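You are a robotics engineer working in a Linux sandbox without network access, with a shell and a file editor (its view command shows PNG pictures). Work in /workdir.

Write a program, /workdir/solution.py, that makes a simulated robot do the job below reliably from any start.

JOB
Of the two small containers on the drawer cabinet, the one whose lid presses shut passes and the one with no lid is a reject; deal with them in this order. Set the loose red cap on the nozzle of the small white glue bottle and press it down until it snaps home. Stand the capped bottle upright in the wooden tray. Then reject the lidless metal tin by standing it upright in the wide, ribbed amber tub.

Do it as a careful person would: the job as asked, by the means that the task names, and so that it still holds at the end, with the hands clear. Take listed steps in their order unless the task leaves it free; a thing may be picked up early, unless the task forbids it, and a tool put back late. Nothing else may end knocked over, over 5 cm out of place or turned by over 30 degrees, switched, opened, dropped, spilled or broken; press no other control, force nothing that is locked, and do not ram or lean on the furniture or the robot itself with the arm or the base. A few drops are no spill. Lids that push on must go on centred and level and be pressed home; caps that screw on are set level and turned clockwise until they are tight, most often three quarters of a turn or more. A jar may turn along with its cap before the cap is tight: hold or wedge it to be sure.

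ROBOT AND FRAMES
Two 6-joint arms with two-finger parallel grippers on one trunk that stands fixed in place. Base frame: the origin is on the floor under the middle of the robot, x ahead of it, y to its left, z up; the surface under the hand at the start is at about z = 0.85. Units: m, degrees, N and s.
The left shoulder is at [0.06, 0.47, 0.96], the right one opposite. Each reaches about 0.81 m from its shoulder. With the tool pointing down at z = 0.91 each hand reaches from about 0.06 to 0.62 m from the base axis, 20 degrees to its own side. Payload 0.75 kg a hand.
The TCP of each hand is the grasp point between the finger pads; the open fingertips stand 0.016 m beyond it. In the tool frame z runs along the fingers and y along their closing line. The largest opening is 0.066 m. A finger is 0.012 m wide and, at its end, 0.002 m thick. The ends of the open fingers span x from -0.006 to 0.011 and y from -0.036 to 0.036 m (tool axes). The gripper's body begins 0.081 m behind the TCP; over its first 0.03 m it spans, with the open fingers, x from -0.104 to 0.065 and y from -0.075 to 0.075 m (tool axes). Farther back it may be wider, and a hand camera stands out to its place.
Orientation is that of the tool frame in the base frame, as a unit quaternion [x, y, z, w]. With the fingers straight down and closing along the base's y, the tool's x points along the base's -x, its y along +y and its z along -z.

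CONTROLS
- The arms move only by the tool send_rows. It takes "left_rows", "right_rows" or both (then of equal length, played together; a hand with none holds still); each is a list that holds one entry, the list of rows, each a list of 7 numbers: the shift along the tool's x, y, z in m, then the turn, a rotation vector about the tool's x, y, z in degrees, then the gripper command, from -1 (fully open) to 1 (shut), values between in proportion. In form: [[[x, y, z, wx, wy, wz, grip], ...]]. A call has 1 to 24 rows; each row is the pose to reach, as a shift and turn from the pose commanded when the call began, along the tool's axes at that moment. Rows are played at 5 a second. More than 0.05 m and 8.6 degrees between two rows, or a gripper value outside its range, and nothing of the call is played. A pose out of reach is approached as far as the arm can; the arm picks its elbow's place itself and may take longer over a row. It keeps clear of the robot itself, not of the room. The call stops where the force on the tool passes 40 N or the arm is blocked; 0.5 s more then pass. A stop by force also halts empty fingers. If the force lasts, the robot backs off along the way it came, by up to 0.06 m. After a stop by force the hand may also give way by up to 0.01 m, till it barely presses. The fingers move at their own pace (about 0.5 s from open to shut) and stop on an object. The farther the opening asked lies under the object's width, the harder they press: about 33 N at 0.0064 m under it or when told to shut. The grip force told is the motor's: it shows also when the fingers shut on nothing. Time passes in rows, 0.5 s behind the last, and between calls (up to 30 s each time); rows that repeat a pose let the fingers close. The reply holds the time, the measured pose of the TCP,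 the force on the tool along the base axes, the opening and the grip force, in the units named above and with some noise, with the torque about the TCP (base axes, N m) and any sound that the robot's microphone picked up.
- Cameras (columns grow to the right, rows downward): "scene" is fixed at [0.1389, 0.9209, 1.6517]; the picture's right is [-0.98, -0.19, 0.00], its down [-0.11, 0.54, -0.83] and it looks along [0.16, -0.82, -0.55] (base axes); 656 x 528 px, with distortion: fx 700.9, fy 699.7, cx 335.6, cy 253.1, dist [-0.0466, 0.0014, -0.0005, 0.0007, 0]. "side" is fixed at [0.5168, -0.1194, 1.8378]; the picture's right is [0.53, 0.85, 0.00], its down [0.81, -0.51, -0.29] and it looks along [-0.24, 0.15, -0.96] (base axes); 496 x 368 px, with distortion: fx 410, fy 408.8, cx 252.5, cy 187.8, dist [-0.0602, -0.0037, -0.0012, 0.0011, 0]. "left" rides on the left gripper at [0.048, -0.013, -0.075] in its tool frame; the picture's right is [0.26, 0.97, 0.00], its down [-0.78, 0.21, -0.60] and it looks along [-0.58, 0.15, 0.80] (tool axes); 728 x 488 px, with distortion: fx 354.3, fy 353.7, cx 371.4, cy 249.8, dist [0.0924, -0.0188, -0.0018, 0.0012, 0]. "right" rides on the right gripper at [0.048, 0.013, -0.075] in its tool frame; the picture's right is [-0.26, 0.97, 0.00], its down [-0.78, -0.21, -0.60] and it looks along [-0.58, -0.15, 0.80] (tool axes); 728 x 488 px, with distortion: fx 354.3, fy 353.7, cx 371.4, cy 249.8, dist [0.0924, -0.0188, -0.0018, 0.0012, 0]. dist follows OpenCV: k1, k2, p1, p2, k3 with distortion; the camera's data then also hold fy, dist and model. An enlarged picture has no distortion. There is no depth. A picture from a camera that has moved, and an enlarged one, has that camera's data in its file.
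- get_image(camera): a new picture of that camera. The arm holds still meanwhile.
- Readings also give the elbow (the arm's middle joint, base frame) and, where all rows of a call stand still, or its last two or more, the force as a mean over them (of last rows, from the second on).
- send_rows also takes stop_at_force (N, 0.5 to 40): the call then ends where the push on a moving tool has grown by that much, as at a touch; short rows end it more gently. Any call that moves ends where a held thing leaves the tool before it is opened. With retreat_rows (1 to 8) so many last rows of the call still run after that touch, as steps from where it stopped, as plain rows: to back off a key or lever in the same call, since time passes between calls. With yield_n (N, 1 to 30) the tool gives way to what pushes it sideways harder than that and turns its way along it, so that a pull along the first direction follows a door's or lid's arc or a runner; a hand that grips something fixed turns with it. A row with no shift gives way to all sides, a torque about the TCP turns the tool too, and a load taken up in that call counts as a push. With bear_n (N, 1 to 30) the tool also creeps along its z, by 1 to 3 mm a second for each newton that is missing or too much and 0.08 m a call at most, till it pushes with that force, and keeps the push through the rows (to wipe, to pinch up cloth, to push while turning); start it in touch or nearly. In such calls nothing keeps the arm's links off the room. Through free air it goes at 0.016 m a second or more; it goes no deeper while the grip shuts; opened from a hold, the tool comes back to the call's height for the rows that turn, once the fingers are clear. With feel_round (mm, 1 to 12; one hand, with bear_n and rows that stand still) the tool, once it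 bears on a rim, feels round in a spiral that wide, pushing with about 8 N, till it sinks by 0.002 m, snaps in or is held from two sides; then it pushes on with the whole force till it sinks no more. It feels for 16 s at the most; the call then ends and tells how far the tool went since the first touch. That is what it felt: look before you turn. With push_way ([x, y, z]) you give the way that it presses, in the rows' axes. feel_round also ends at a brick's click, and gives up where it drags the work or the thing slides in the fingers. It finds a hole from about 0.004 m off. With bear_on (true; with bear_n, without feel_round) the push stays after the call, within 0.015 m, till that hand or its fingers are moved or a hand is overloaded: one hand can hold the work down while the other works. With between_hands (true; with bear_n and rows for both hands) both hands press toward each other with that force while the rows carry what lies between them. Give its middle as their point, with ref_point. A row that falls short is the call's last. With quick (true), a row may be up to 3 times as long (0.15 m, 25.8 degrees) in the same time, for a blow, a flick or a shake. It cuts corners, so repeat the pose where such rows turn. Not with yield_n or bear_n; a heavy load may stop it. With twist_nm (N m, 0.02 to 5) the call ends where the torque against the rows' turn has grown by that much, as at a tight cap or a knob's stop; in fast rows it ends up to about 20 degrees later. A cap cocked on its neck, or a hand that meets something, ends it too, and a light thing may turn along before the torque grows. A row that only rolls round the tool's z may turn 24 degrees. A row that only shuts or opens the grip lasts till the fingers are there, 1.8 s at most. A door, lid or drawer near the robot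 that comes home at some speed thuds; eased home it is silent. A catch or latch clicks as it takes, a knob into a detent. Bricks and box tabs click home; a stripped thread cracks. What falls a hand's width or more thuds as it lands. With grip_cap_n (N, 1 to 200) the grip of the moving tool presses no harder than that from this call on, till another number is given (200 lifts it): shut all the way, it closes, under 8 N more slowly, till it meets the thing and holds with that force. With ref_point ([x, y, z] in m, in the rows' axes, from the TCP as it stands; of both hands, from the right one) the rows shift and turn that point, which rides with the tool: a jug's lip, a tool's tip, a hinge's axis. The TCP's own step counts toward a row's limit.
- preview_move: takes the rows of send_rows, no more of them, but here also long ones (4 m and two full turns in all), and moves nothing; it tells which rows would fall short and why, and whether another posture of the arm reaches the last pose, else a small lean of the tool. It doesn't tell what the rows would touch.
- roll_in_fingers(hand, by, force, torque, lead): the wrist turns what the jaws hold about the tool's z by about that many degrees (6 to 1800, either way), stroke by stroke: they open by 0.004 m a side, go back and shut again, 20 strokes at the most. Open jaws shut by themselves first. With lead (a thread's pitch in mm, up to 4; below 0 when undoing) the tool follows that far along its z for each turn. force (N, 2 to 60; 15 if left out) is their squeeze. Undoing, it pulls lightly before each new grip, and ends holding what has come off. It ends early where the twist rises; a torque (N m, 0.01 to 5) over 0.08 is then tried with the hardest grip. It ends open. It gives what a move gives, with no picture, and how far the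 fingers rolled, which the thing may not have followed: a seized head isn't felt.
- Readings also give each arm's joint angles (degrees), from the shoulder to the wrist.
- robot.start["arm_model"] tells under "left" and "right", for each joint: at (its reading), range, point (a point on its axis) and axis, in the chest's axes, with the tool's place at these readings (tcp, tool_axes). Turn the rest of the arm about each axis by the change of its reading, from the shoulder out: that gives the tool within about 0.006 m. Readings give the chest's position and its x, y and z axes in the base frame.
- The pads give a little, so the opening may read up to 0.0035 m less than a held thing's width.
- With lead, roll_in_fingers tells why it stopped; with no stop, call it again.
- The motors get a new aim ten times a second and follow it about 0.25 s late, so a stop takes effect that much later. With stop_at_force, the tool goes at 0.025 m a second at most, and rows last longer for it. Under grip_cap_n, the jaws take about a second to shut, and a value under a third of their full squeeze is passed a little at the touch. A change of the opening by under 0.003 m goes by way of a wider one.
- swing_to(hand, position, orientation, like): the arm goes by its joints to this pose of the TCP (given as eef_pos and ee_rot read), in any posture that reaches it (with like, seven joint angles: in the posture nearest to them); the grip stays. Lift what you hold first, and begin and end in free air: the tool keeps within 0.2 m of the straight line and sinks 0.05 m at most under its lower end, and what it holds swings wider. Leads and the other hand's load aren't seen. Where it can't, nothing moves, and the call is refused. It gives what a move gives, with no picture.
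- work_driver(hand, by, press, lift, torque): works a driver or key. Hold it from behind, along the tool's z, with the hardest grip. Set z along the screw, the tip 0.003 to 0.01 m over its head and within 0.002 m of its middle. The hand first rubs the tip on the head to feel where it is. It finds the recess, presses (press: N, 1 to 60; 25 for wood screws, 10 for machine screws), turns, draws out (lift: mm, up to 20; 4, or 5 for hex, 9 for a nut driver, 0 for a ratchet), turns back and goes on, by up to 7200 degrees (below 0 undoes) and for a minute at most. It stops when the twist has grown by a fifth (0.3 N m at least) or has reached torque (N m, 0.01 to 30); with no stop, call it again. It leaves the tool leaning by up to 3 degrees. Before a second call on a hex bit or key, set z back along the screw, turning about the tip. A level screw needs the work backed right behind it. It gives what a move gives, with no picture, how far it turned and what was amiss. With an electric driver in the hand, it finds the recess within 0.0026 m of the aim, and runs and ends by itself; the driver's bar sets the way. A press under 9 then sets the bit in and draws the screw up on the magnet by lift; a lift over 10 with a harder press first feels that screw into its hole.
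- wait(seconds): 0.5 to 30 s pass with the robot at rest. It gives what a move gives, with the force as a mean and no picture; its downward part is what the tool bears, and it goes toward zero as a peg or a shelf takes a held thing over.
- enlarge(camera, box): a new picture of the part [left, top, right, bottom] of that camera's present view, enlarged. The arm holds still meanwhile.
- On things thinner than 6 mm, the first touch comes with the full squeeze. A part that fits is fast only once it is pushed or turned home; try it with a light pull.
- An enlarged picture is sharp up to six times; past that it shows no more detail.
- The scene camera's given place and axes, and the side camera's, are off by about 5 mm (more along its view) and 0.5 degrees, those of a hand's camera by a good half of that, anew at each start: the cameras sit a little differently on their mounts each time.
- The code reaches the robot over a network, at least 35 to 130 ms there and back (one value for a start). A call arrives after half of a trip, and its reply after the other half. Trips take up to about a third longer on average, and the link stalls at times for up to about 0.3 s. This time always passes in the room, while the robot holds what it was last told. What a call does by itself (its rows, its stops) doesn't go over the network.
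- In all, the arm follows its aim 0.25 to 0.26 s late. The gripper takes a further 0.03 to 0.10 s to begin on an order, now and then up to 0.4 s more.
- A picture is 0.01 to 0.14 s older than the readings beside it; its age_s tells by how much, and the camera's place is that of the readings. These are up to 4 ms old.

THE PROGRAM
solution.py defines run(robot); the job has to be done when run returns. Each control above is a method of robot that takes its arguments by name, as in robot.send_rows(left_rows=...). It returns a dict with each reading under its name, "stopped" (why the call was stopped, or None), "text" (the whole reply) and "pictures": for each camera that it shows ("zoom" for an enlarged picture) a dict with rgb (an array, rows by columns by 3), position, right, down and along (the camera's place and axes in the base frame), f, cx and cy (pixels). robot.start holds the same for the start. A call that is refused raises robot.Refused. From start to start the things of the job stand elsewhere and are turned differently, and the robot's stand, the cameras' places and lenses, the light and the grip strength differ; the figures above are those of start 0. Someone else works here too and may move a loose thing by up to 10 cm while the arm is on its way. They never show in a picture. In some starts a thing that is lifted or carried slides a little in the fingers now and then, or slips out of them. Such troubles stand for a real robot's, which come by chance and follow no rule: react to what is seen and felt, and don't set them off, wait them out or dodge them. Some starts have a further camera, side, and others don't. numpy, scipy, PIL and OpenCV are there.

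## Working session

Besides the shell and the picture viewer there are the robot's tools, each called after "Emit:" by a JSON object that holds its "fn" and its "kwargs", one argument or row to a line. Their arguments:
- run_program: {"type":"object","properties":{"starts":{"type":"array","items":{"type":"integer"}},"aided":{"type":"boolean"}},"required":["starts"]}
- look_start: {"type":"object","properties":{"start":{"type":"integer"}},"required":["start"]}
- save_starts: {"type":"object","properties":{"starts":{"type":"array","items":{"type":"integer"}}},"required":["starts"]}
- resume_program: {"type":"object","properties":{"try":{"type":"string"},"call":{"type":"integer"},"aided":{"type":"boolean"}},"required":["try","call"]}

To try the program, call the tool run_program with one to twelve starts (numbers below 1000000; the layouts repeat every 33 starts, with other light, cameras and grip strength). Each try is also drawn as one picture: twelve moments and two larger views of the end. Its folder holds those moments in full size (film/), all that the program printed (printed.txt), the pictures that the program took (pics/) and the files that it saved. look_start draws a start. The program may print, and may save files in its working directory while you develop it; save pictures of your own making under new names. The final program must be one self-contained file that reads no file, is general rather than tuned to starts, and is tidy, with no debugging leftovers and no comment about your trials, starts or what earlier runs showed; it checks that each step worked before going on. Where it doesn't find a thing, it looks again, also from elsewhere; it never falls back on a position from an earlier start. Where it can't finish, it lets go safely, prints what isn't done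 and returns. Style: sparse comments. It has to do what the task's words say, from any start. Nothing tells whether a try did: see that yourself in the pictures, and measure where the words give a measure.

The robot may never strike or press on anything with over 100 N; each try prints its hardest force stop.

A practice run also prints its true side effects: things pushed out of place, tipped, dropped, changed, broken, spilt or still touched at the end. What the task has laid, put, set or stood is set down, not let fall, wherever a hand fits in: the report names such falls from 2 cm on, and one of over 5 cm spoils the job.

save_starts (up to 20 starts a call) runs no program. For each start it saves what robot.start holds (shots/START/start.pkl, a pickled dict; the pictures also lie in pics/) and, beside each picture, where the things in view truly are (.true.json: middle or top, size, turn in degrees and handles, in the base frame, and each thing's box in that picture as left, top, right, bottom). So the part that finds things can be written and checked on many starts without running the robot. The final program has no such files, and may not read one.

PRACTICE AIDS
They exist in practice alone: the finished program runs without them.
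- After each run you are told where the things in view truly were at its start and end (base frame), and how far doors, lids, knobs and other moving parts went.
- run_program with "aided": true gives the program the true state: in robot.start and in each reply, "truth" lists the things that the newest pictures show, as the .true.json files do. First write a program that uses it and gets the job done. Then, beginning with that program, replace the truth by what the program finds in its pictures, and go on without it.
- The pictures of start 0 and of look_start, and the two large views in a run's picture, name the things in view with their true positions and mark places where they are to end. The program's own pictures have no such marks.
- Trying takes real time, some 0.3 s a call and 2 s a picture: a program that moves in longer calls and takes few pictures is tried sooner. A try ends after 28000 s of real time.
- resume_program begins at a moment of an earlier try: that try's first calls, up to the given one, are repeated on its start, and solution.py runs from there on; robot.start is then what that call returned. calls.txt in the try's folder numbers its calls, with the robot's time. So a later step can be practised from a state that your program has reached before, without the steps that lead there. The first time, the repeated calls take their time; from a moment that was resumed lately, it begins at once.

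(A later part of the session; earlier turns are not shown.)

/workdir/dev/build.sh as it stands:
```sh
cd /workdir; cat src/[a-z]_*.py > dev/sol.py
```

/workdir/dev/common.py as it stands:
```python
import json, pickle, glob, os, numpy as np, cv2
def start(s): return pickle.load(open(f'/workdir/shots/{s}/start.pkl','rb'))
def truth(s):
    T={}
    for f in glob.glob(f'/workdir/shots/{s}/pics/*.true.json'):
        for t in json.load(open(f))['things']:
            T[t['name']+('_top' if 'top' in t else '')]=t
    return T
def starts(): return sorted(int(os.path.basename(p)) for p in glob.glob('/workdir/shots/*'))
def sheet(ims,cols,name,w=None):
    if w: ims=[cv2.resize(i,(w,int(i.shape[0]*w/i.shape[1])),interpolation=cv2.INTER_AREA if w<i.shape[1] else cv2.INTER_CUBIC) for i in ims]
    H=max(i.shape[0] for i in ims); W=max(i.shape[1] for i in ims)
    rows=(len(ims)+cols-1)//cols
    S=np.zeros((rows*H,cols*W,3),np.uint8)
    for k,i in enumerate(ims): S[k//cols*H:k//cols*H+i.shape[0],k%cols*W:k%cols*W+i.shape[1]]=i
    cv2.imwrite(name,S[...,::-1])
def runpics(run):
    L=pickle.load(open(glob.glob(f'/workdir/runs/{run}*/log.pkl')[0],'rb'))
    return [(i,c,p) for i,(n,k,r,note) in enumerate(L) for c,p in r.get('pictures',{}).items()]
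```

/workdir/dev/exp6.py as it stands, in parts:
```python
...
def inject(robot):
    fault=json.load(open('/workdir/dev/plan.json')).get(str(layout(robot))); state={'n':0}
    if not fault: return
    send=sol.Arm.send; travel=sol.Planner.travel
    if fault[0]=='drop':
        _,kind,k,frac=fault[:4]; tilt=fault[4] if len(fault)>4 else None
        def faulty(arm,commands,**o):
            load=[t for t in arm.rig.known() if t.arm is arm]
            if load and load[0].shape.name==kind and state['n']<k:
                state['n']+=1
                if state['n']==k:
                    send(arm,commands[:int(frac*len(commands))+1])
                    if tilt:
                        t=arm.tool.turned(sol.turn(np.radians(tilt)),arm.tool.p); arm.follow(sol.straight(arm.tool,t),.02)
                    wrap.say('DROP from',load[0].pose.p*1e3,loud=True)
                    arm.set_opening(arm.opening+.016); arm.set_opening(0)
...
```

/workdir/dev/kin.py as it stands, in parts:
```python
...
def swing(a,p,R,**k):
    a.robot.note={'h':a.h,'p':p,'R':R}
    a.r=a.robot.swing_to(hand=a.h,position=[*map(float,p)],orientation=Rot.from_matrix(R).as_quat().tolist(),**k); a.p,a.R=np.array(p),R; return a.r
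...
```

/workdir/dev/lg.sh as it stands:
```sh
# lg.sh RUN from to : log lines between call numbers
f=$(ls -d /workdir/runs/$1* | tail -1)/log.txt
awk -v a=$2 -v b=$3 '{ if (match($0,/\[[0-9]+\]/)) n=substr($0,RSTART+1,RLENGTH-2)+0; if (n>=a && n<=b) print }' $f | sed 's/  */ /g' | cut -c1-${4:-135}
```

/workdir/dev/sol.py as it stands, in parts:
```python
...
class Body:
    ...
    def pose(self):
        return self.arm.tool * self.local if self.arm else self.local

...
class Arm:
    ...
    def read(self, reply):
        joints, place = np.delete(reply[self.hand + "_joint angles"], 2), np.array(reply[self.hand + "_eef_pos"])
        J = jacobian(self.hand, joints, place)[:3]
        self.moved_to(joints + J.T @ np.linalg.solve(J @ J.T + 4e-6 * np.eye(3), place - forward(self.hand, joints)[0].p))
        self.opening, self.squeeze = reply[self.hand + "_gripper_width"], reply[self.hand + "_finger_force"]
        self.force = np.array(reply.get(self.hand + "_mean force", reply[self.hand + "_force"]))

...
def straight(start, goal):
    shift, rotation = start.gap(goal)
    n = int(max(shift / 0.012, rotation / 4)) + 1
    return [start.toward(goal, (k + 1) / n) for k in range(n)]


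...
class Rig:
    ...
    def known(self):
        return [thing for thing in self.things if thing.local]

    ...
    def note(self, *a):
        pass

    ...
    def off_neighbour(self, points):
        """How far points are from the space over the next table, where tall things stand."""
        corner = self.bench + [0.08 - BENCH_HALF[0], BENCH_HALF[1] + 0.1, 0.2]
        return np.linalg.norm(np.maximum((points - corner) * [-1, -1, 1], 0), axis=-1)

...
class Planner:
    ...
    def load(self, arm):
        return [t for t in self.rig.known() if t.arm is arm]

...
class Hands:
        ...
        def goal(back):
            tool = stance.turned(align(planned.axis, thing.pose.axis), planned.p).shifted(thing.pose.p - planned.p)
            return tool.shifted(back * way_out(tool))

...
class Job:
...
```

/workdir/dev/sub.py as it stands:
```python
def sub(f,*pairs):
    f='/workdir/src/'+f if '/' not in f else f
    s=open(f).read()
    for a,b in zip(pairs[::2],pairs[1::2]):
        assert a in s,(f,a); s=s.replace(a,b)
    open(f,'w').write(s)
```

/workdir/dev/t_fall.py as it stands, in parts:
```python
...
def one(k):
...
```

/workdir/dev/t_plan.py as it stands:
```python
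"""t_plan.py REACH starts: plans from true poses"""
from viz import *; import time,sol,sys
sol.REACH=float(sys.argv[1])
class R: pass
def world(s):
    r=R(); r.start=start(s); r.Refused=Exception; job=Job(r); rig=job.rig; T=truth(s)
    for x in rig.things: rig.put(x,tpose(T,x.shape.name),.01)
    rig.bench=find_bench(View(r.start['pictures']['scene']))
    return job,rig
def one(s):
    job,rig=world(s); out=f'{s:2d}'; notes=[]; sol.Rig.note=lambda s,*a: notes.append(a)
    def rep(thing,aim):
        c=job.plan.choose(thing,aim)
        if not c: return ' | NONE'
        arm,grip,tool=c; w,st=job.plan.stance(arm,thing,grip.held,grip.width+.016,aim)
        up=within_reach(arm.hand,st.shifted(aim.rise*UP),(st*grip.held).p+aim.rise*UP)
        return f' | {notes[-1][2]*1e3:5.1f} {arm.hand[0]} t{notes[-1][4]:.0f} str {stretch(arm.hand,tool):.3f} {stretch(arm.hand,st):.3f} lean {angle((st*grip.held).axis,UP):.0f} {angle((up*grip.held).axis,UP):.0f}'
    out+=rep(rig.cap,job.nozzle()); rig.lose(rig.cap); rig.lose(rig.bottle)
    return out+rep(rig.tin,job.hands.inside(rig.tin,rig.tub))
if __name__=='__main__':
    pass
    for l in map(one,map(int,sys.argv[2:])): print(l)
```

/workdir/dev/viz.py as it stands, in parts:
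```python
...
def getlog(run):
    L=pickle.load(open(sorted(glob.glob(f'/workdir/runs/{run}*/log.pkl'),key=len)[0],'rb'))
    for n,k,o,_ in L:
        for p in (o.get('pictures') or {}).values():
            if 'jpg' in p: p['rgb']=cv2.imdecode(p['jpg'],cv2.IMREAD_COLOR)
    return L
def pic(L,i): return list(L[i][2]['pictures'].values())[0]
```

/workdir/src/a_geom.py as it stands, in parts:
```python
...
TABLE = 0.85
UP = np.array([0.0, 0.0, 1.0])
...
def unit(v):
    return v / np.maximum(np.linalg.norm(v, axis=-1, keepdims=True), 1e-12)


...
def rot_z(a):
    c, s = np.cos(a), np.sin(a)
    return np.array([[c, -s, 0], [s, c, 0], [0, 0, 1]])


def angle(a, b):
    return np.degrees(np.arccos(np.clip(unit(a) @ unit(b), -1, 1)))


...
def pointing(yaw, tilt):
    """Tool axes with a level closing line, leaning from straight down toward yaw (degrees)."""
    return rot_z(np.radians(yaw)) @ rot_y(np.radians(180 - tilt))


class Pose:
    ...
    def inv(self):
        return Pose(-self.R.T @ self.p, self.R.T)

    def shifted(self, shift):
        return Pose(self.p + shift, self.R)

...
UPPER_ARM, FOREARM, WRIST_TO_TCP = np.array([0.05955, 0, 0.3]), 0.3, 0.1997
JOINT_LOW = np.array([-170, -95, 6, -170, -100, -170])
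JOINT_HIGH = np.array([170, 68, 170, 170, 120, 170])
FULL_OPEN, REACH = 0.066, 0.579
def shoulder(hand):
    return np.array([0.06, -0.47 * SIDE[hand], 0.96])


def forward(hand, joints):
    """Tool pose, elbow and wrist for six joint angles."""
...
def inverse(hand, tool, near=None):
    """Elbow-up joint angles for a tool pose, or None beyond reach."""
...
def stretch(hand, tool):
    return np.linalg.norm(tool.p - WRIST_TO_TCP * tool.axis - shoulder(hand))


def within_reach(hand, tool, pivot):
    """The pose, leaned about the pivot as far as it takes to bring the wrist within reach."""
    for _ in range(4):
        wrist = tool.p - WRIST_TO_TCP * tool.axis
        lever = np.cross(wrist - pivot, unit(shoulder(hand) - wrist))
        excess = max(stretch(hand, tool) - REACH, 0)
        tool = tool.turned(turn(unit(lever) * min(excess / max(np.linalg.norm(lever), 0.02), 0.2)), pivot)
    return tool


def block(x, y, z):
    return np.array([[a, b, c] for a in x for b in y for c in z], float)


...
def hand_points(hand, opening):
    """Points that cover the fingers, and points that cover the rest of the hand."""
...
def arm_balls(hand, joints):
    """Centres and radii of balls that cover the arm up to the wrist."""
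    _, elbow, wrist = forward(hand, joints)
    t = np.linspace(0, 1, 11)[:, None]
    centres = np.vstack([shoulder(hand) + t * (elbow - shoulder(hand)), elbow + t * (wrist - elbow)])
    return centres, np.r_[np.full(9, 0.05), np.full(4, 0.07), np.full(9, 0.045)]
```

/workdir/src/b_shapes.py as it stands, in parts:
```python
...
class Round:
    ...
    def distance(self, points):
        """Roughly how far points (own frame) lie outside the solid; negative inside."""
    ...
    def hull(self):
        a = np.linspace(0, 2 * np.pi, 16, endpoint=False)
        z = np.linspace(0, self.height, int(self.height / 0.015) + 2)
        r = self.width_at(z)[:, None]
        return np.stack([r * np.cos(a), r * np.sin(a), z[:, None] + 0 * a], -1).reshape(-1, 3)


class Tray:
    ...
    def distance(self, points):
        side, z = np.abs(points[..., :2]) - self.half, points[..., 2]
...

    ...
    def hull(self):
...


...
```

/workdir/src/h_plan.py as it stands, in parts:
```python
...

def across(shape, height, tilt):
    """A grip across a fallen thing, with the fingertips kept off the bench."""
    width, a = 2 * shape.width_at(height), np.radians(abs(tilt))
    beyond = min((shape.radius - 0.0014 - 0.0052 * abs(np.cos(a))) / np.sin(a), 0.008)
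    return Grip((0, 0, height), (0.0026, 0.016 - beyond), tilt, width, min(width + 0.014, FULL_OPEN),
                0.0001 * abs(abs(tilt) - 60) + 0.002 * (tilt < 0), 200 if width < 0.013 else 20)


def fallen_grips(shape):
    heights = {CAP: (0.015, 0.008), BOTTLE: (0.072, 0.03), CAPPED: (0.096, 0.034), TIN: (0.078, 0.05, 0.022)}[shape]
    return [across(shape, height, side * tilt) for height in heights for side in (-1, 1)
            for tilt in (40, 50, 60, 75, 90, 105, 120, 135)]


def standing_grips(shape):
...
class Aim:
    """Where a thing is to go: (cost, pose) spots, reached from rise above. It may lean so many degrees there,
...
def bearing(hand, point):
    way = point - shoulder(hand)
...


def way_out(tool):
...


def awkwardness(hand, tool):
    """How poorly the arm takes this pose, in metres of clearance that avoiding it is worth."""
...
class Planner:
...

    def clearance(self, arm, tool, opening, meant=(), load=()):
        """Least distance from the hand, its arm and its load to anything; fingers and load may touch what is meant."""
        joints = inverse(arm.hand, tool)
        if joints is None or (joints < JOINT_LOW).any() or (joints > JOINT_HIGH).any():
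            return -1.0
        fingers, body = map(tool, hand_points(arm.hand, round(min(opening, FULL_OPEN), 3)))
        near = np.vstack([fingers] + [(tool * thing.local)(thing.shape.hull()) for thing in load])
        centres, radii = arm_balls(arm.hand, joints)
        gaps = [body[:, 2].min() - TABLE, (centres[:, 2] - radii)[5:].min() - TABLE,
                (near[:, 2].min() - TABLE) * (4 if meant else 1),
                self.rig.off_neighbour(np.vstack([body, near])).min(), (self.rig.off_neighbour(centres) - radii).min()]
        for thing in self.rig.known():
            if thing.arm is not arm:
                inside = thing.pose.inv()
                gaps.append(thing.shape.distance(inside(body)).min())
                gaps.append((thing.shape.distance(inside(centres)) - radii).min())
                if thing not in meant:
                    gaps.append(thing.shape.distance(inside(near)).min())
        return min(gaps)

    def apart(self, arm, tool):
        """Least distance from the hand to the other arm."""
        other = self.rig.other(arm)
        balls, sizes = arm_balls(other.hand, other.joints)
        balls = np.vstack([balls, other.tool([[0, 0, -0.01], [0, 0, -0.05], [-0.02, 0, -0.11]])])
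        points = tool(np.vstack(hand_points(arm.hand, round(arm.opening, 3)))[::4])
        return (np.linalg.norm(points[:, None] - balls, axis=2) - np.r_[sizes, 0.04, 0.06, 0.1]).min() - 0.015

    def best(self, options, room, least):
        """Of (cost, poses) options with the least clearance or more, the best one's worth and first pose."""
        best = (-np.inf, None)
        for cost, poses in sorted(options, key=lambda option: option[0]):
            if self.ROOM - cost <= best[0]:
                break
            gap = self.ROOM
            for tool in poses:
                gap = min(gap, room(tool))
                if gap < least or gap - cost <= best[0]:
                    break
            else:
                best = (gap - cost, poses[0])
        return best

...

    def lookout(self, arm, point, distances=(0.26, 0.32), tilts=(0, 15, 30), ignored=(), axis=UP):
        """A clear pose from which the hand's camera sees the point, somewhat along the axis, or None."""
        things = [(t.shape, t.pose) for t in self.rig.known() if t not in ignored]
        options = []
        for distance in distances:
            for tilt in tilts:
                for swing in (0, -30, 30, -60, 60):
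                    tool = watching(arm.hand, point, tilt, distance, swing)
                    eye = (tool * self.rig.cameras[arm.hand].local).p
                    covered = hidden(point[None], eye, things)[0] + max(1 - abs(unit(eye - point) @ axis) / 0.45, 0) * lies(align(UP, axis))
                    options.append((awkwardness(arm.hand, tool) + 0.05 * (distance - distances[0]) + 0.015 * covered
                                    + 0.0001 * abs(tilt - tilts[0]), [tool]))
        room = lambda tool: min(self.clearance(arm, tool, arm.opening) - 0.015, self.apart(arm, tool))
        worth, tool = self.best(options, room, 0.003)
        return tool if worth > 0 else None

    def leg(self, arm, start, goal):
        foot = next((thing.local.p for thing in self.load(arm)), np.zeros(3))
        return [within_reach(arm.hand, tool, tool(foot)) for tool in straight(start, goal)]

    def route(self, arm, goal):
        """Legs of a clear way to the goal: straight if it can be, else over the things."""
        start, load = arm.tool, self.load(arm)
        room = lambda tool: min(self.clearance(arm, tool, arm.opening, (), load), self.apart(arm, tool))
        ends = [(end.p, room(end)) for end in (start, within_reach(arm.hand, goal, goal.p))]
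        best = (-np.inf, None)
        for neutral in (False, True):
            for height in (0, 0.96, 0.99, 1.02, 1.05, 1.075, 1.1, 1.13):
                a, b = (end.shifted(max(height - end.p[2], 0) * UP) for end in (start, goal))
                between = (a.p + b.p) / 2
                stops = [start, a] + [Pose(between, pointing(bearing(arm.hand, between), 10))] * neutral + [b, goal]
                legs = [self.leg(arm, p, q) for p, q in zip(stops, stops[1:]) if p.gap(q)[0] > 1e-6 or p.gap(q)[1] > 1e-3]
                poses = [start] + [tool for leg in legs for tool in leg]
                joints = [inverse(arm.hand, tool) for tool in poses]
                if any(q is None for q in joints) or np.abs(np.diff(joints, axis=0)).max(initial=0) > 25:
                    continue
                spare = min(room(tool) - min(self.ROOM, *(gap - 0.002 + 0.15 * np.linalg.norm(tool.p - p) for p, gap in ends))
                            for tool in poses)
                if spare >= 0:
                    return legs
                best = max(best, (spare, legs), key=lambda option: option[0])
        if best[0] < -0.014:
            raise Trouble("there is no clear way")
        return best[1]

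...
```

```bash
cd /workdir && export OMP_NUM_THREADS=1 && python - <<'E'
import sys; sys.path.insert(0,'dev')
from sub import sub
sub('a_geom.py','''        wrist = tool.p - WRIST_TO_TCP * tool.axis
        lever = np.cross(wrist - pivot, unit(shoulder(hand) - wrist))
        excess = max(stretch(hand, tool) - REACH, 0)
''','''        wrist, excess = tool.p - WRIST_TO_TCP * tool.axis, stretch(hand, tool) - REACH
        if excess < 1e-5:
            break
        lever = np.cross(wrist - pivot, unit(shoulder(hand) - wrist))
''')
s=open('src/h_plan.py').read()
a=s.index('    def clearance('); b=s.index('    def apart(')
s=s[:a]+'''    def clearance(self, arm, tool, opening, meant=(), load=(), needed=-1.0):
        """Least distance from the hand, its arm and its load to anything, or the first one under what is needed.
        Fingers and load may touch what is meant."""
        fingers, body = map(tool, hand_points(arm.hand, round(min(opening, FULL_OPEN), 3)))
        near = np.vstack([fingers] + [(tool * thing.local)(thing.shape.hull()) for thing in load])
        gap = min(body[:, 2].min() - TABLE, (near[:, 2].min() - TABLE) * (4 if meant else 1))
        things = sorted((t for t in self.rig.known() if t.arm is not arm), key=lambda t: np.linalg.norm(t.middle - tool.p))
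        for thing in things:
            if gap < needed:
                return gap
            gap = min(gap, thing.shape.distance(thing.pose.inv()(body if thing in meant else np.vstack([body, near]))).min())
        joints = inverse(arm.hand, tool)
        if joints is None or (joints < JOINT_LOW).any() or (joints > JOINT_HIGH).any():
            return -1.0
        centres, radii = arm_balls(arm.hand, joints)
        return min(gap, (centres[:, 2] - radii)[5:].min() - TABLE, self.rig.off_neighbour(np.vstack([body, near])).min(),
                   (self.rig.off_neighbour(centres) - radii).min(),
                   *((thing.shape.distance(thing.pose.inv()(centres)) - radii).min() for thing in things))

'''+s[b:]
a=s.index('    def best('); b=s.index('    def lookout(')
s=s[:a]+'''    def best(self, options, room, least, beat=-np.inf):
        """Of (cost, poses) options with the least clearance or more, the best one's worth and first pose."""
        best = (beat, None)
        for cost, poses in sorted(options, key=lambda option: option[0]):
            gap, needed = self.ROOM, max(least, best[0] + cost + 1e-6)
            if gap < needed:
                break
            if all((gap := min(gap, room(tool, needed))) >= needed for tool in poses):
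                best = (gap - cost, poses[0])
        return best if best[1] else (-np.inf, None)

    def stance(self, arm, thing, held, opening, aim, spare=0.0, beat=-np.inf):
        """The worth and tool pose of the best way to have the thing, held thus, at the aim."""
        options, hand = [], arm.hand
        rolls = [Pose((0, 0, 0), rot_z(a)) * held.inv() for a in np.radians(np.arange(0, 360, 10))]
        ends = np.array([[roll.p, roll([0, 0, -WRIST_TO_TCP])] for roll in rolls])
        for extra, spot in aim.spots:
            tips, wrists = np.moveaxis(spot(ends), 1, 0)
            excess = np.linalg.norm(wrists - shoulder(hand), axis=1) - REACH + 1.5 * spare
            for k in np.flatnonzero((wrists[:, 2] > tips[:, 2] - 0.01) & (excess < 0.003 + 0.003 * aim.lean)):
                tool = spot * rolls[k]
                if aim.lean and excess[k] > 0:
                    tool = within_reach(hand, tool, tool.p)
                cost = extra + awkwardness(hand, tool) + 0.3 * max(excess[k], 0)
                if cost < min(0.09, self.ROOM - beat):
                    raised = within_reach(hand, tool.shifted(aim.rise * UP), spot.p + aim.rise * UP)
                    cost = max(cost, extra + awkwardness(hand, raised) - 0.024) + 0.0006 * angle(tool.axis, raised.axis)
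                    options.append((cost, [tool, tool.shifted(0.04 * way_out(tool)), raised]))
        room = lambda tool, needed: self.clearance(arm, tool, opening, [thing] + aim.meant, needed=needed)
        return self.best(options, room, 0.001 + spare, beat)

    def choose(self, thing, aim):
        """The arm, grip and stance that serve best both to pick the thing and to bring it to the aim, or None."""
        best = (-np.inf, None)
        for grip in sorted((standing_grips if thing.upright else fallen_grips)(thing.shape), key=lambda grip: grip.cost):
            for arm in self.rig.arms.values():
                beat = (best[0] + grip.cost - 0.25 * self.ROOM) / 0.75
                worth, tool = self.stance(arm, thing, grip.held, grip.opening, Aim([(0, thing.pose)]), 0.003, beat)
                if worth - grip.cost > best[0]:
                    beat = (best[0] + grip.cost - 0.25 * worth) / 0.75
                    there = self.stance(arm, thing, grip.held, grip.width + 0.018, aim, 0.004, beat)[0]
                    worth = 0.75 * min(worth, there) + 0.25 * max(worth, there) - grip.cost
                    best = max(best, (worth, (arm, grip, tool)), key=lambda option: option[0])
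        self.rig.note("choose", thing.shape.name, best[0], *(best[1] and (best[1][0].hand, angle(best[1][1].held.axis, -UP), inverse(best[1][0].hand, best[1][2])) or ()))
        return best[1]

'''+s[b:]
s=s.replace('room = lambda tool: min(self.clearance(arm, tool, arm.opening) - 0.015, self.apart(arm, tool))','room = lambda tool, needed: min(self.clearance(arm, tool, arm.opening) - 0.015, self.apart(arm, tool))')
open('src/h_plan.py','w').write(s)
E
sh dev/build.sh; cd dev; time python t_plan.py 0.579 7 17 11 14; timeout 400 python t_fall.py tin 24
```

```text
 7 |  21.9 r t15 str 0.548 0.550 lean 0 0 | -13.3 l t50 str 0.423 0.568 lean 0 7
17 |  20.1 r t15 str 0.558 0.537 lean 0 0 | -13.9 l t50 str 0.390 0.568 lean 0 7
11 |  17.9 r t40 str 0.449 0.563 lean 0 0 |  -5.9 l t45 str 0.349 0.567 lean 0 7
14 |   8.1 l t45 str 0.471 0.568 lean 0 1 |  17.2 l t25 str 0.374 0.526 lean 0 1
 0 [322. 194.] yaw -131 l z82 t40 tub 14s
 1 [462. 207.] yaw -176 l z86 t40 tub 20s
 2 [315.  72.] yaw   94 l z82 t40 tub 12s
 3 [285. 141.] yaw -150 l z82 t40 tub 20s
 4 [325. -23.] yaw  -71 r z85 t50 tub 24s
 5 [379. 116.] yaw  103 l z82 t40 tub 13s
 6 [332. 219.] yaw  135 l z86 t40 tub 16s
 7 [660.  70.] yaw -135 FAIL no way to stand the t 12s
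 8 [367. 140.] yaw  158 l z82 t40 tub 13s
 9 [329.  52.] yaw  -47 r z80 t60 up l z98 t30 tub 25s
10 [359.  73.] yaw  -16 r z83 t75 up l z100 t40 tub 23s
11 [339.  86.] yaw   10 l z84 t60 up l z103 t45 tub 28s
12 [366. 175.] yaw   90 l z80 t60 up l z100 t40 tub 23s
13 [319. 110.] yaw -139 l z82 t40 FAIL no clear way 15s
14 [346. 227.] yaw -177 l z82 t40 tub 11s
15 [533.  67.] yaw -111 FAIL no way to stand the t 11s
16 [438. 234.] yaw -156 l z86 t40 tub 17s
17 [459.  85.] yaw  -56 r z84 t60 up l z105 t50 tub 16s
18 [339. 153.] yaw  144 l z85 t50 FAIL no clear way 26s
19 [433. 220.] yaw  151 l z82 t40 tub 11s
20 [394. 133.] yaw -172 l z82 t40 tub 17s
real	0m10.964s
user	0m10.924s
sys	0m0.214s
```

```bash
cd /workdir && export OMP_NUM_THREADS=1 && python - <<'E'
import sys; sys.path.insert(0,'dev')
from sub import sub
sub('h_plan.py','''    def route(self, arm, goal):''','''    def swing(self, arm, start, goal):
        """A leg on which each joint turns evenly."""
        ends = [inverse(arm.hand, within_reach(arm.hand, end, end.p)) for end in (start, goal)]
        if any(joints is None for joints in ends):
            return self.leg(arm, start, goal)
        n = int(np.abs(ends[1] - ends[0]).max() / 3) + 2
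        return [forward(arm.hand, joints)[0] for joints in np.linspace(*ends, n)[1:]]

    def route(self, arm, goal):''',
'''        for neutral in (False, True):''','''        for over in (self.leg, self.swing):''',
'''                between = (a.p + b.p) / 2
                stops = [start, a] + [Pose(between, pointing(bearing(arm.hand, between), 10))] * neutral + [b, goal]
                legs = [self.leg(arm, p, q) for p, q in zip(stops, stops[1:]) if p.gap(q)[0] > 1e-6 or p.gap(q)[1] > 1e-3]
''','''                legs = [make(arm, p, q) for make, p, q in ((self.leg, start, a), (over, a, b), (self.leg, b, goal))
                        if p.gap(q)[0] > 1e-6 or p.gap(q)[1] > 1e-3]
''',
'''        best = (-np.inf, None)
        for grip in sorted((standing_grips if thing.upright else fallen_grips)(thing.shape), key=lambda grip: grip.cost):''',
'''        grips, spare = (standing_grips(thing.shape), 0.003) if thing.upright else (fallen_grips(thing.shape), 0.0)
        best = (-np.inf, None)
        for grip in sorted(grips, key=lambda grip: grip.cost):''',
'Aim([(0, thing.pose)]), 0.003, beat)','Aim([(0, thing.pose)]), spare, beat)')
E
sh dev/build.sh; cd dev; timeout 500 python t_fall.py tin 13,18,7,15,23,31,39,47,55,63,71,79
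```

```text
13 [319. 110.] yaw -139 l z82 t40 FAIL no clear way 23s
18 [339. 153.] yaw  144 l z85 t50 tub 29s
 7 [660.  70.] yaw -135 FAIL no way to stand the t 19s
15 [533.  67.] yaw -111 FAIL no way to stand the t 13s
23 [574. 119.] yaw  -53 FAIL no way to stand the t 13s
31 [518.  71.] yaw -147 FAIL no way to stand the t 8s
39 [659. 160.] yaw  -75 FAIL no way to stand the t 12s
47 [649. 124.] yaw  115 FAIL no way to stand the t 17s
55 [532. 137.] yaw  122 l z22 t75 lay l z82 t40 tub 26s
63 [643.  53.] yaw -158 FAIL no way to stand the t 17s
71 [505.  86.] yaw   91 FAIL no way to stand the t 10s
79 [574.  76.] yaw   45 FAIL no way to stand the t 9s
```

```bash
cd /workdir/dev && export OMP_NUM_THREADS=1 && cat > t_r.py <<'E'
import sys; sys.argv=['x','tin','13,']
import t_fall; from t_fall import *
route=Planner.route
def r(s,arm,goal):
    try: return route(s,arm,goal)
    except Trouble:
        print(arm.joints,inverse(arm.hand,goal),inverse(arm.hand,within_reach(arm.hand,goal,goal.p)),arm.tool.p,goal.p,stretch(arm.hand,goal))
        for h in (0.96,1.02,1.075,1.13):
            a,b=(e.shifted(max(h-e.p[2],0)*UP) for e in (arm.tool,goal))
            for leg in (s.leg(arm,arm.tool,a),s.swing(arm,a,b),s.leg(arm,b,goal)):
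                J=[inverse(arm.hand,t) for t in leg]
                print(h,len(leg),min(s.clearance(arm,t,arm.opening,(),s.load(arm)) for t in leg),np.abs(np.diff(J,axis=0)).max(initial=0),J[-1])
        raise
Planner.route=r; print(one(13))
E
python t_r.py
```

```text
[ 73.88  45.2   64.27 -39.04 106.87 106.42] [ 31.18  42.83  29.94  33.52  84.79 124.86] [ 31.18  35.13  45.48  35.12  72.94 120.21] [0.3  0.09 0.91] [0.52 0.07 1.08] 0.5977959117625514
0.96 5 0.0303374719634677 1.173477738956521 [ 73.88  41.82  60.35 -40.72 112.48 101.45]
0.96 26 -0.016050533133365824 2.9166288352366614 [ 31.18  35.13  45.48  35.12  72.94 120.21]
0.96 1 0.03210623191640422 0.0 [ 31.06  34.9   45.53  34.87  74.56 119.75]
1.02 10 0.031183850223013843 1.8197668222968701 [ 73.88  39.83  52.38 -44.02 119.84  93.98]
1.02 27 -0.014106649169913305 2.930963735355583 [ 31.18  35.13  45.48  35.12  72.94 120.21]
1.02 1 0.03210623191640422 0.0 [ 31.06  34.9   45.53  34.87  74.56 119.75]
1.075 14 -1.0 2.5870250993517416 [ 74.6   37.92  45.54 -49.11 124.48  85.98]
1.075 29 -1.0 2.9075060095915433 [ 31.18  35.13  45.48  35.12  72.94 120.21]
1.075 1 0.03210623191640422 0.0 [ 31.06  34.9   45.53  34.87  74.56 119.75]
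1.13 19 -1.0 2.4681880729443435 [ 76.88  32.34  46.5  -55.43 123.2   79.79]
1.13 31 0.006815874264524183 2.965388387682342 [ 31.18  30.67  45.47  36.03  69.18 122.41]
1.13 5 0.03210623191640422 1.0128079925765334 [ 31.06  34.9   45.53  34.87  74.56 119.75]
13 [319. 110.] yaw -139 l z82 t40 FAIL no clear way 18s
```

```bash
cd /workdir && export OMP_NUM_THREADS=1 && python - <<'E'
import sys; sys.path.insert(0,'dev')
from sub import sub
sub('a_geom.py','''def block(x, y, z):''','''def within_limits(hand, tool):
    """The pose, turned about its own point as far as it takes to bring the joints within their ranges."""
    for _ in range(6):
        joints = inverse(hand, tool)
        if joints is None or ((joints > JOINT_LOW + 2) & (joints < JOINT_HIGH - 2)).all():
            break
        tool = Pose(tool.p, forward(hand, np.clip(joints, JOINT_LOW + 4, JOINT_HIGH - 4))[0].R)
    return tool


def block(x, y, z):''')
sub('h_plan.py','''        return [within_reach(arm.hand, tool, tool(foot)) for tool in straight(start, goal)]''',
'''        return [within_limits(arm.hand, within_reach(arm.hand, tool, tool(foot))) for tool in straight(start, goal)]''',
'''        ends = [inverse(arm.hand, within_reach(arm.hand, end, end.p)) for end in (start, goal)]''',
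'''        ends = [inverse(arm.hand, self.leg(arm, end, end)[0]) for end in (start, goal)]''')
E
sh dev/build.sh; cd dev; timeout 100 python t_fall.py tin 13,; timeout 240 python t_fall.py bottle 16;  timeout 230 python t_fall.py cap 16
```

```text
13 [319. 110.] yaw -139 l z82 t40 tub 17s
 0 [298.  46.] yaw -131 l z102 t60 tray 1s
 1 [395.  25.] yaw -176 r z98 t60 tray 2s
 2 [571. -31.] yaw   33 FAIL no way to stand the b 12s
 3 [312.  -7.] yaw   31 l z96 t75 tray 2s
 4 [ 371. -144.] yaw  -71 r z96 t75 tray 2s
 5 [448. -51.] yaw  147 r z102 t60 tray 3s
 6 [384.  99.] yaw  135 l z96 t75 tray 1s
 7 [ 515. -265.] yaw  -46 r z41 t50 tray 1s
 8 [303. -98.] yaw  152 r z103 t50 tray 4s
 9 [407.  11.] yaw  -47 r z101 t75 tray 1s
10 [352. -48.] yaw   54 r z99 t90 tray 2s
11 [420.  56.] yaw   10 l z99 t90 tray 1s
12 [387. -28.] yaw   90 r z99 t90 tray 2s
13 [389.  77.] yaw   94 l z37 t90 lay r z101 t75 tray 14s
14 [736. -13.] yaw -154 FAIL no way to stand the b 11s
15 [ 380. -224.] yaw -111 r z99 t90 tray 3s
 0 [307.  88.] yaw -131 l z21 t75 nozzle 1s
 1 [463.  70.] yaw -176 l z24 t60 nozzle 1s
 2 [340.  17.] yaw   68 r z11 t90 nozzle 1s
 3 [293.  -2.] yaw  172 l z24 t60 nozzle 1s
 4 [414.  50.] yaw  -20 l z18 t90 nozzle 1s
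 5 [387.   7.] yaw  103 FAIL no way to stand the c 21s
 6 [517. -32.] yaw -166 FAIL no way to stand the c 23s
 7 [ 499. -258.] yaw -135 r z9 t75 nozzle 1s
 8 [380.  57.] yaw  158 FAIL no way to stand the c 17s
 9 [375. -60.] yaw  -47 r z21 t75 nozzle 1s
10 [395.  -3.] yaw   54 l z16 t75 nozzle 1s
11 [342. -10.] yaw   10 r z18 t90 nozzle 2s
12 [325.  -6.] yaw -119 l z18 t90 nozzle 1s
13 [362.   8.] yaw -139 r z20 t60 nozzle 1s
14 [351.   9.] yaw  -61 l z18 t90 nozzle 1s
15 [ 380. -224.] yaw -111 r z11 t90 nozzle 1s
```

```bash
cd /workdir && export OMP_NUM_THREADS=1 && python - <<'E'
import sys; sys.path.insert(0,'dev')
from sub import sub
sub('h_plan.py','''def across(shape, height, tilt):''','''def across(shape, height, tilt, cost):''',
'''0.0001 * abs(abs(tilt) - 60) + 0.002 * (tilt < 0), 200''','''cost + 0.0001 * abs(abs(tilt) - 55) + 0.002 * (tilt < 0), 200''',
'''    return [across(shape, height, side * tilt) for height in heights for side in (-1, 1)''','''    return [across(shape, height, side * tilt, 0.006 * k) for k, height in enumerate(heights) for side in (-1, 1)''')
sub('dev/exp6.py','''    if fault[0]=='drop':
''','''    if fault[0]=='drop':
        todo=sol.Job.to_do; keep={'tin':('tin',),'cap':('cap is',),'bottle':('bottle',)}[fault[1]]
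        sol.Job.to_do=lambda s:[x for x in todo(s) if any(w in x[0] for w in keep)]
''')
E
sh dev/build.sh
echo '{"0":["drop","tin",3,1.0],"2":["drop","tin",2,0.7,[0,-35,0]],"9":["drop","tin",2,0.6,[-35,0,0]],"10":["drop","tin",3,0.9],"12":["drop","tin",2,1.0]}' > dev/plan.json
```

```text
(no output)
```

Emit:
{"fn": "run_program", "kwargs": {
  "starts": [0,2,9,10,12],
  "aided": true
}}

```text
start 0: the program ran to its end; ended at 144 s after 72 calls; force stops 0; side effects: none; picture: runs/025_start0/film.png
truly, at the start (base frame, m): labelled thin-glue bottle middle [0.306, 0.008, 0.902], turned -41.0 degrees; wooden tray top [0.435, -0.19, 0.858], turned 88.0 degrees; swab tin middle [0.33, 0.156, 0.9], turned 150.0 degrees; wax tub top [0.562, 0.107, 0.862], turned 56.0 degrees; nozzle cap middle [0.315, 0.05, 0.862], turned 90.0 degrees; wooden tray middle [0.435, -0.19, 0.875], turned 90.0 degrees; amber glue tub middle [0.562, 0.107, 0.907], turned 56.0 degrees; lid middle [0.48, 0.47, 1.033], turned -100.0 degrees; top abrasives cabinet drawer middle [0.471, -0.03, 0.719], slid to 0.0 (shut 0.0, open 0.385)
truly, at the end (base frame, m): labelled thin-glue bottle middle [0.306, 0.008, 0.902], turned -41.0 degrees; wooden tray top [0.435, -0.19, 0.858], turned 88.0 degrees; swab tin middle [0.576, 0.116, 0.912], turned 141.0 degrees; wax tub top [0.565, 0.106, 0.862], turned 56.0 degrees; nozzle cap middle [0.315, 0.05, 0.862], turned 90.0 degrees; wooden tray middle [0.435, -0.19, 0.875], turned 90.0 degrees; lid middle [0.48, 0.47, 1.033], turned -100.0 degrees; wood-glue bottle middle [0.48, 0.47, 0.944], turned -100.0 degrees
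truly, parts that move: top abrasives cabinet drawer slides from 0 (shut) to 385 (open) mm: 0 at the start, 0 to 0 on the way, 0 at the end; second abrasives cabinet drawer slides from 0 (shut) to 385 (open) mm: 0 at the start, 0 to 0 on the way, 0 at the end
DROP from [570.6 117.1 997.5]
[20] SOUND thud
[22] Trouble: the held thing left the tool

start 2: the program ran to its end; ended at 184 s after 71 calls; force stops 0; side effects: none; picture: runs/025_start2/film.png
truly, at the start (base frame, m): labelled thin-glue bottle middle [0.463, -0.1, 0.902], turned 21.0 degrees; wooden tray top [0.414, -0.24, 0.858], turned 88.0 degrees; swab tin middle [0.346, 0.097, 0.9], turned 68.0 degrees; wax tub top [0.506, 0.078, 0.862], turned 88.0 degrees; nozzle cap middle [0.294, 0.0, 0.862], turned 90.0 degrees; wooden tray middle [0.414, -0.24, 0.875], turned 90.0 degrees; amber glue tub middle [0.506, 0.078, 0.907], turned 88.0 degrees; lid middle [0.48, 0.42, 1.033], turned -100.0 degrees; teaspoon middle [0.614, -0.33, 0.857], turned 90.0 degrees; wood-glue bottle middle [0.48, 0.42, 0.944], turned -100.0 degrees; top abrasives cabinet drawer middle [0.471, -0.08, 0.719], slid to 0.0 (shut 0.0, open 0.385)
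truly, at the end (base frame, m): labelled thin-glue bottle middle [0.463, -0.1, 0.902], turned 21.0 degrees; wooden tray top [0.414, -0.24, 0.858], turned 88.0 degrees; swab tin middle [0.506, 0.056, 0.912], turned -78.0 degrees; wax tub top [0.506, 0.078, 0.862], turned 88.0 degrees; wooden tray middle [0.414, -0.24, 0.875], turned 90.0 degrees; nozzle cap middle [0.294, 0.0, 0.862], turned 90.0 degrees; lid middle [0.48, 0.42, 1.033], turned -100.0 degrees; wood-glue bottle middle [0.48, 0.42, 0.944], turned -100.0 degrees; amber glue tub middle [0.506, 0.078, 0.907], turned 88.0 degrees
truly, parts that move: top abrasives cabinet drawer slides from 0 (shut) to 385 (open) mm: 0 at the start, 0 to 0 on the way, 0 at the end; second abrasives cabinet drawer slides from 0 (shut) to 385 (open) mm: 0 at the start, 0 to 0 on the way, 0 at the end
DROP from [403.2  98.1 991.6]
[22] Trouble: the held thing left the tool

start 9: the program ran to its end; ended at 224 s after 90 calls; force stops 0; side effects: swab tin tipped; picture: runs/025_start9/film.png
truly, at the start (base frame, m): labelled thin-glue bottle middle [0.392, 0.11, 0.902], turned 14.0 degrees; wooden tray top [0.48, -0.201, 0.858], turned 88.0 degrees; swab tin middle [0.314, 0.151, 0.9], turned 11.0 degrees; wax tub top [0.538, 0.13, 0.862], turned -5.0 degrees; nozzle cap middle [0.36, 0.039, 0.862], turned 90.0 degrees; lid middle [0.48, 0.42, 1.033], turned -100.0 degrees; amber glue tub middle [0.538, 0.13, 0.907], turned -5.0 degrees; wood-glue bottle middle [0.48, 0.42, 0.944], turned -100.0 degrees; wooden tray middle [0.48, -0.201, 0.875], turned 90.0 degrees
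truly, at the end (base frame, m): labelled thin-glue bottle middle [0.392, 0.11, 0.902], turned 14.0 degrees; wooden tray top [0.48, -0.201, 0.858], turned 88.0 degrees; swab tin middle [0.537, 0.109, 0.912], turned -171.0 degrees; wax tub top [0.538, 0.13, 0.862], turned -5.0 degrees; nozzle cap middle [0.36, 0.039, 0.862], turned 90.0 degrees; lid middle [0.48, 0.42, 1.033], turned -100.0 degrees; wooden tray middle [0.48, -0.201, 0.875], turned 90.0 degrees; wood-glue bottle middle [0.48, 0.42, 0.944], turned -100.0 degrees
truly, parts that move: top abrasives cabinet drawer slides from 0 (shut) to 385 (open) mm: 0 at the start, 0 to 0 on the way, 0 at the end; second abrasives cabinet drawer slides from 0 (shut) to 385 (open) mm: 0 at the start, 0 to 0 on the way, 0 at the end
DROP from [314.   93.1 993.2]
[20] SOUND thud
[22] Trouble: the held thing left the tool

start 10: the program ran to its end; ended at 150 s after 70 calls; force stops 0; side effects: none; picture: runs/025_start10/film.png
truly, at the start (base frame, m): labelled thin-glue bottle middle [0.367, -0.056, 0.902], turned -69.0 degrees; wooden tray top [0.53, -0.251, 0.858], turned 88.0 degrees; swab tin middle [0.403, 0.12, 0.9], turned 95.0 degrees; wax tub top [0.583, 0.066, 0.862], turned 15.0 degrees; nozzle cap middle [0.41, -0.011, 0.862], turned 90.0 degrees; lid middle [0.53, 0.37, 1.033], turned -100.0 degrees; amber glue tub middle [0.583, 0.066, 0.907], turned 15.0 degrees; wooden tray middle [0.53, -0.251, 0.875], turned 90.0 degrees; wood-glue bottle middle [0.53, 0.37, 0.944], turned -100.0 degrees
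truly, at the end (base frame, m): labelled thin-glue bottle middle [0.367, -0.056, 0.902], turned -69.0 degrees; wooden tray top [0.53, -0.251, 0.858], turned 88.0 degrees; swab tin middle [0.578, 0.053, 0.912], turned 105.0 degrees; wax tub top [0.584, 0.064, 0.862], turned 15.0 degrees; lid middle [0.53, 0.37, 1.033], turned -100.0 degrees; nozzle cap middle [0.41, -0.011, 0.862], turned 90.0 degrees; wood-glue bottle middle [0.53, 0.37, 0.944], turned -100.0 degrees; wooden tray middle [0.53, -0.251, 0.875], turned 90.0 degrees
truly, parts that move: top abrasives cabinet drawer slides from 0 (shut) to 385 (open) mm: 0 at the start, 0 to 0 on the way, 0 at the end; second abrasives cabinet drawer slides from 0 (shut) to 385 (open) mm: 0 at the start, 0 to 0 on the way, 0 at the end
DROP from [565.5  53.9 989.4]
[24] Trouble: the held thing left the tool

start 12: the program ran to its end; ended at 609 s after 206 calls; force stops 0; side effects: swab tin tipped; picture: runs/025_start12/film.png
truly, at the start (base frame, m): labelled thin-glue bottle middle [0.324, -0.072, 0.902], turned -36.0 degrees; wooden tray top [0.524, -0.24, 0.858], turned 88.0 degrees; swab tin middle [0.303, 0.131, 0.9], turned 15.0 degrees; wax tub top [0.545, 0.007, 0.862], turned 179.0 degrees; nozzle cap middle [0.404, 0.0, 0.862], turned 90.0 degrees; amber glue tub middle [0.545, 0.007, 0.907], turned 179.0 degrees; wooden tray middle [0.524, -0.24, 0.875], turned 90.0 degrees; lid middle [0.48, 0.42, 1.033], turned -100.0 degrees; top abrasives cabinet drawer middle [0.471, -0.08, 0.719], slid to 0.0 (shut 0.0, open 0.385); wood-glue bottle middle [0.48, 0.42, 0.944], turned -100.0 degrees
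truly, at the end (base frame, m): labelled thin-glue bottle middle [0.324, -0.072, 0.902], turned -36.0 degrees; wooden tray top [0.524, -0.24, 0.858], turned 88.0 degrees; swab tin middle [0.547, 0.004, 0.912], turned 178.0 degrees; wax tub top [0.545, 0.007, 0.862], turned 179.0 degrees; lid middle [0.48, 0.42, 1.033], turned -100.0 degrees; wood-glue bottle middle [0.48, 0.42, 0.944], turned -100.0 degrees; nozzle cap middle [0.424, -0.026, 0.856], turned -113.0 degrees; wooden tray middle [0.524, -0.24, 0.875], turned 90.0 degrees
truly, parts that move: top abrasives cabinet drawer slides from 0 (shut) to 385 (open) mm: 0 at the start, 0 to 0 on the way, 0 at the end; second abrasives cabinet drawer slides from 0 (shut) to 385 (open) mm: 0 at the start, 0 to 0 on the way, 0 at the end
[15] Trouble: the tin has been moved
DROP from [ 385.5   98.9 1001.3]
[33] SOUND thud
[35] Trouble: the held thing left the tool
[140] Trouble: the cap is not where it was
```

```bash
cd /workdir && export OMP_NUM_THREADS=1; for s in 0 2 9 10 12; do echo == $s; sh dev/lg.sh 025_start$s/ 20 300 100 2>/dev/null| grep -E '\] end|inspect|choose|locate|Trouble|grip' | cut -c1-75 | head -22; done
```

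```text
== 0
== 2
== 9
== 10
== 12
```

```bash
cd /workdir && export OMP_NUM_THREADS=1; for s in 0 2 9 10 12; do echo == $s; cat runs/025_start$s/log.txt | grep -E '\] end|<< inspect|choose|<< locate|Trouble|grip' | sed 's/  */ /g; s/tub\[.*//' | cut -c1-75 | head -24; done
```

```text
== 0
[2] choose tin 0.0142 left 30.0 [ 54.6 -0.8 118.6 -4.6 32.3 8.1]
[15] grip 0.0046 0.0047 33.2
[22] Trouble: the held thing left the tool
[30] end 1 0.6455 0.5171 764.7
[30] end 1 0.6016 0.3164 4544.2
[30] end 1 0.9652 1.1085 2635.8
[30] << inspect tin True 
[30] << locate tin True 
[30] choose tin 0.0138 left 30.0 [38.8 37.9 57.3 -5.3 55.2 10.6]
[50] grip 0.0037 0.0047 33.1
== 2
[2] choose tin 0.0162 left 30.0 [ 49.4 8.5 106.6 0.4 34.9 -0.7]
[15] grip 0.0033 0.0047 28.5
[22] Trouble: the held thing left the tool
[30] end 1 0.5228 0.2352 738.7
[30] end -1 0.2907 0.1278 2386.8
[30] << inspect tin True 
[30] << locate tin True 
[30] choose tin -0.0119 left 40.0 [ 64.3 1.4 144.4 -108. 32.3 112.3]
[46] grip 0.0632 0.0635 17.0
== 9
[2] choose tin 0.0166 left 30.0 [ 54.8 -3. 121.3 4.9 31.9 -8.7]
[15] grip 0.0043 0.0047 32.9
[22] Trouble: the held thing left the tool
[32] end -1 0.3824 0.1835 745.8
[32] end -1 0.7076 0.0745 3936.6
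[32] << inspect tin True 
[32] << locate tin True 
[32] choose tin -0.0119 left 40.0 [ 55.8 20.1 114.3 104.1 19.2 -144.9]
[54] grip 0.0633 0.0635 19.4
== 10
[2] choose tin 0.008 left 40.0 [ 43.8 7.9 111.1 -6.7 21.2 9.1]
[17] grip 0.0043 0.0055 20.9
[24] Trouble: the held thing left the tool
[34] end 1 0.9089 1.0586 2697.2
[34] end 1 0.8373 0.2607 3549.7
[34] end 1 0.4046 0.2421 720.8
[34] << inspect tin True 
[34] << locate tin True 
[34] choose tin 0.0059 left 40.0 [ 43.1 42.3 52.7 -26.1 52.8 42.9]
[48] grip 0.0047 0.0055 21.3
== 12
[2] choose tin 0.0056 left 40.0 [ 50.5 -2.5 124.5 -0.7 18. 0.9]
[14] << locate tin True 
[15] Trouble: the tin has been moved
[16] choose tin 0.0053 left 40.0 [ 43.8 8.9 109.8 10.7 21.8 -14.6]
[29] grip 0.0044 0.0055 21.8
[35] Trouble: the held thing left the tool
[47] end -1 0.4377 0.1657 4193.5
[51] end -1 0.431 0.1671 4446.1
[55] end -1 0.432 0.1662 4446.1
[55] << inspect tin False 
[63] end -1 0.4323 0.172 4239.2
[67] end -1 0.432 0.1654 4446.1
[71] end -1 0.4298 0.1678 4446.1
[71] << inspect tin False 
[76] end -1 0.4297 0.1665 4239.2
[80] end -1 0.4256 0.1722 4446.1
[84] end -1 0.4286 0.168 4446.1
[84] << inspect tin False 
[94] end -1 0.4212 0.1656 4446.1
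[98] end -1 0.4249 0.171 4446.1
[102] end -1 0.4272 0.1675 4446.1
[102] << inspect tin False 
[107] end -1 0.4273 0.1671 4446.1
[111] end -1 0.4261 0.1662 4446.1
```

```bash
cd /workdir && export OMP_NUM_THREADS=1; python - <<'E'
import sys; sys.path.insert(0,'dev')
from viz import *
ims=[]
for run,ids in (('025_start2',range(25,31)),('025_start9',range(25,33)),('025_start12',range(44,48)),('025_start10',range(31,35))):
    L=getlog(run)
    for i in ids:
        if L[i][0]!='enlarge': continue
        im=pic(L,i)['rgb'].copy(); cv2.putText(im,f"{run[4:]} {i} {L[i][1]['camera']}",(5,32),0,1.1,(0,255,255),2); ims.append(im)
print(len(ims)); sheet(ims,5,'v/a.png',360)
E
```

```text
15
```

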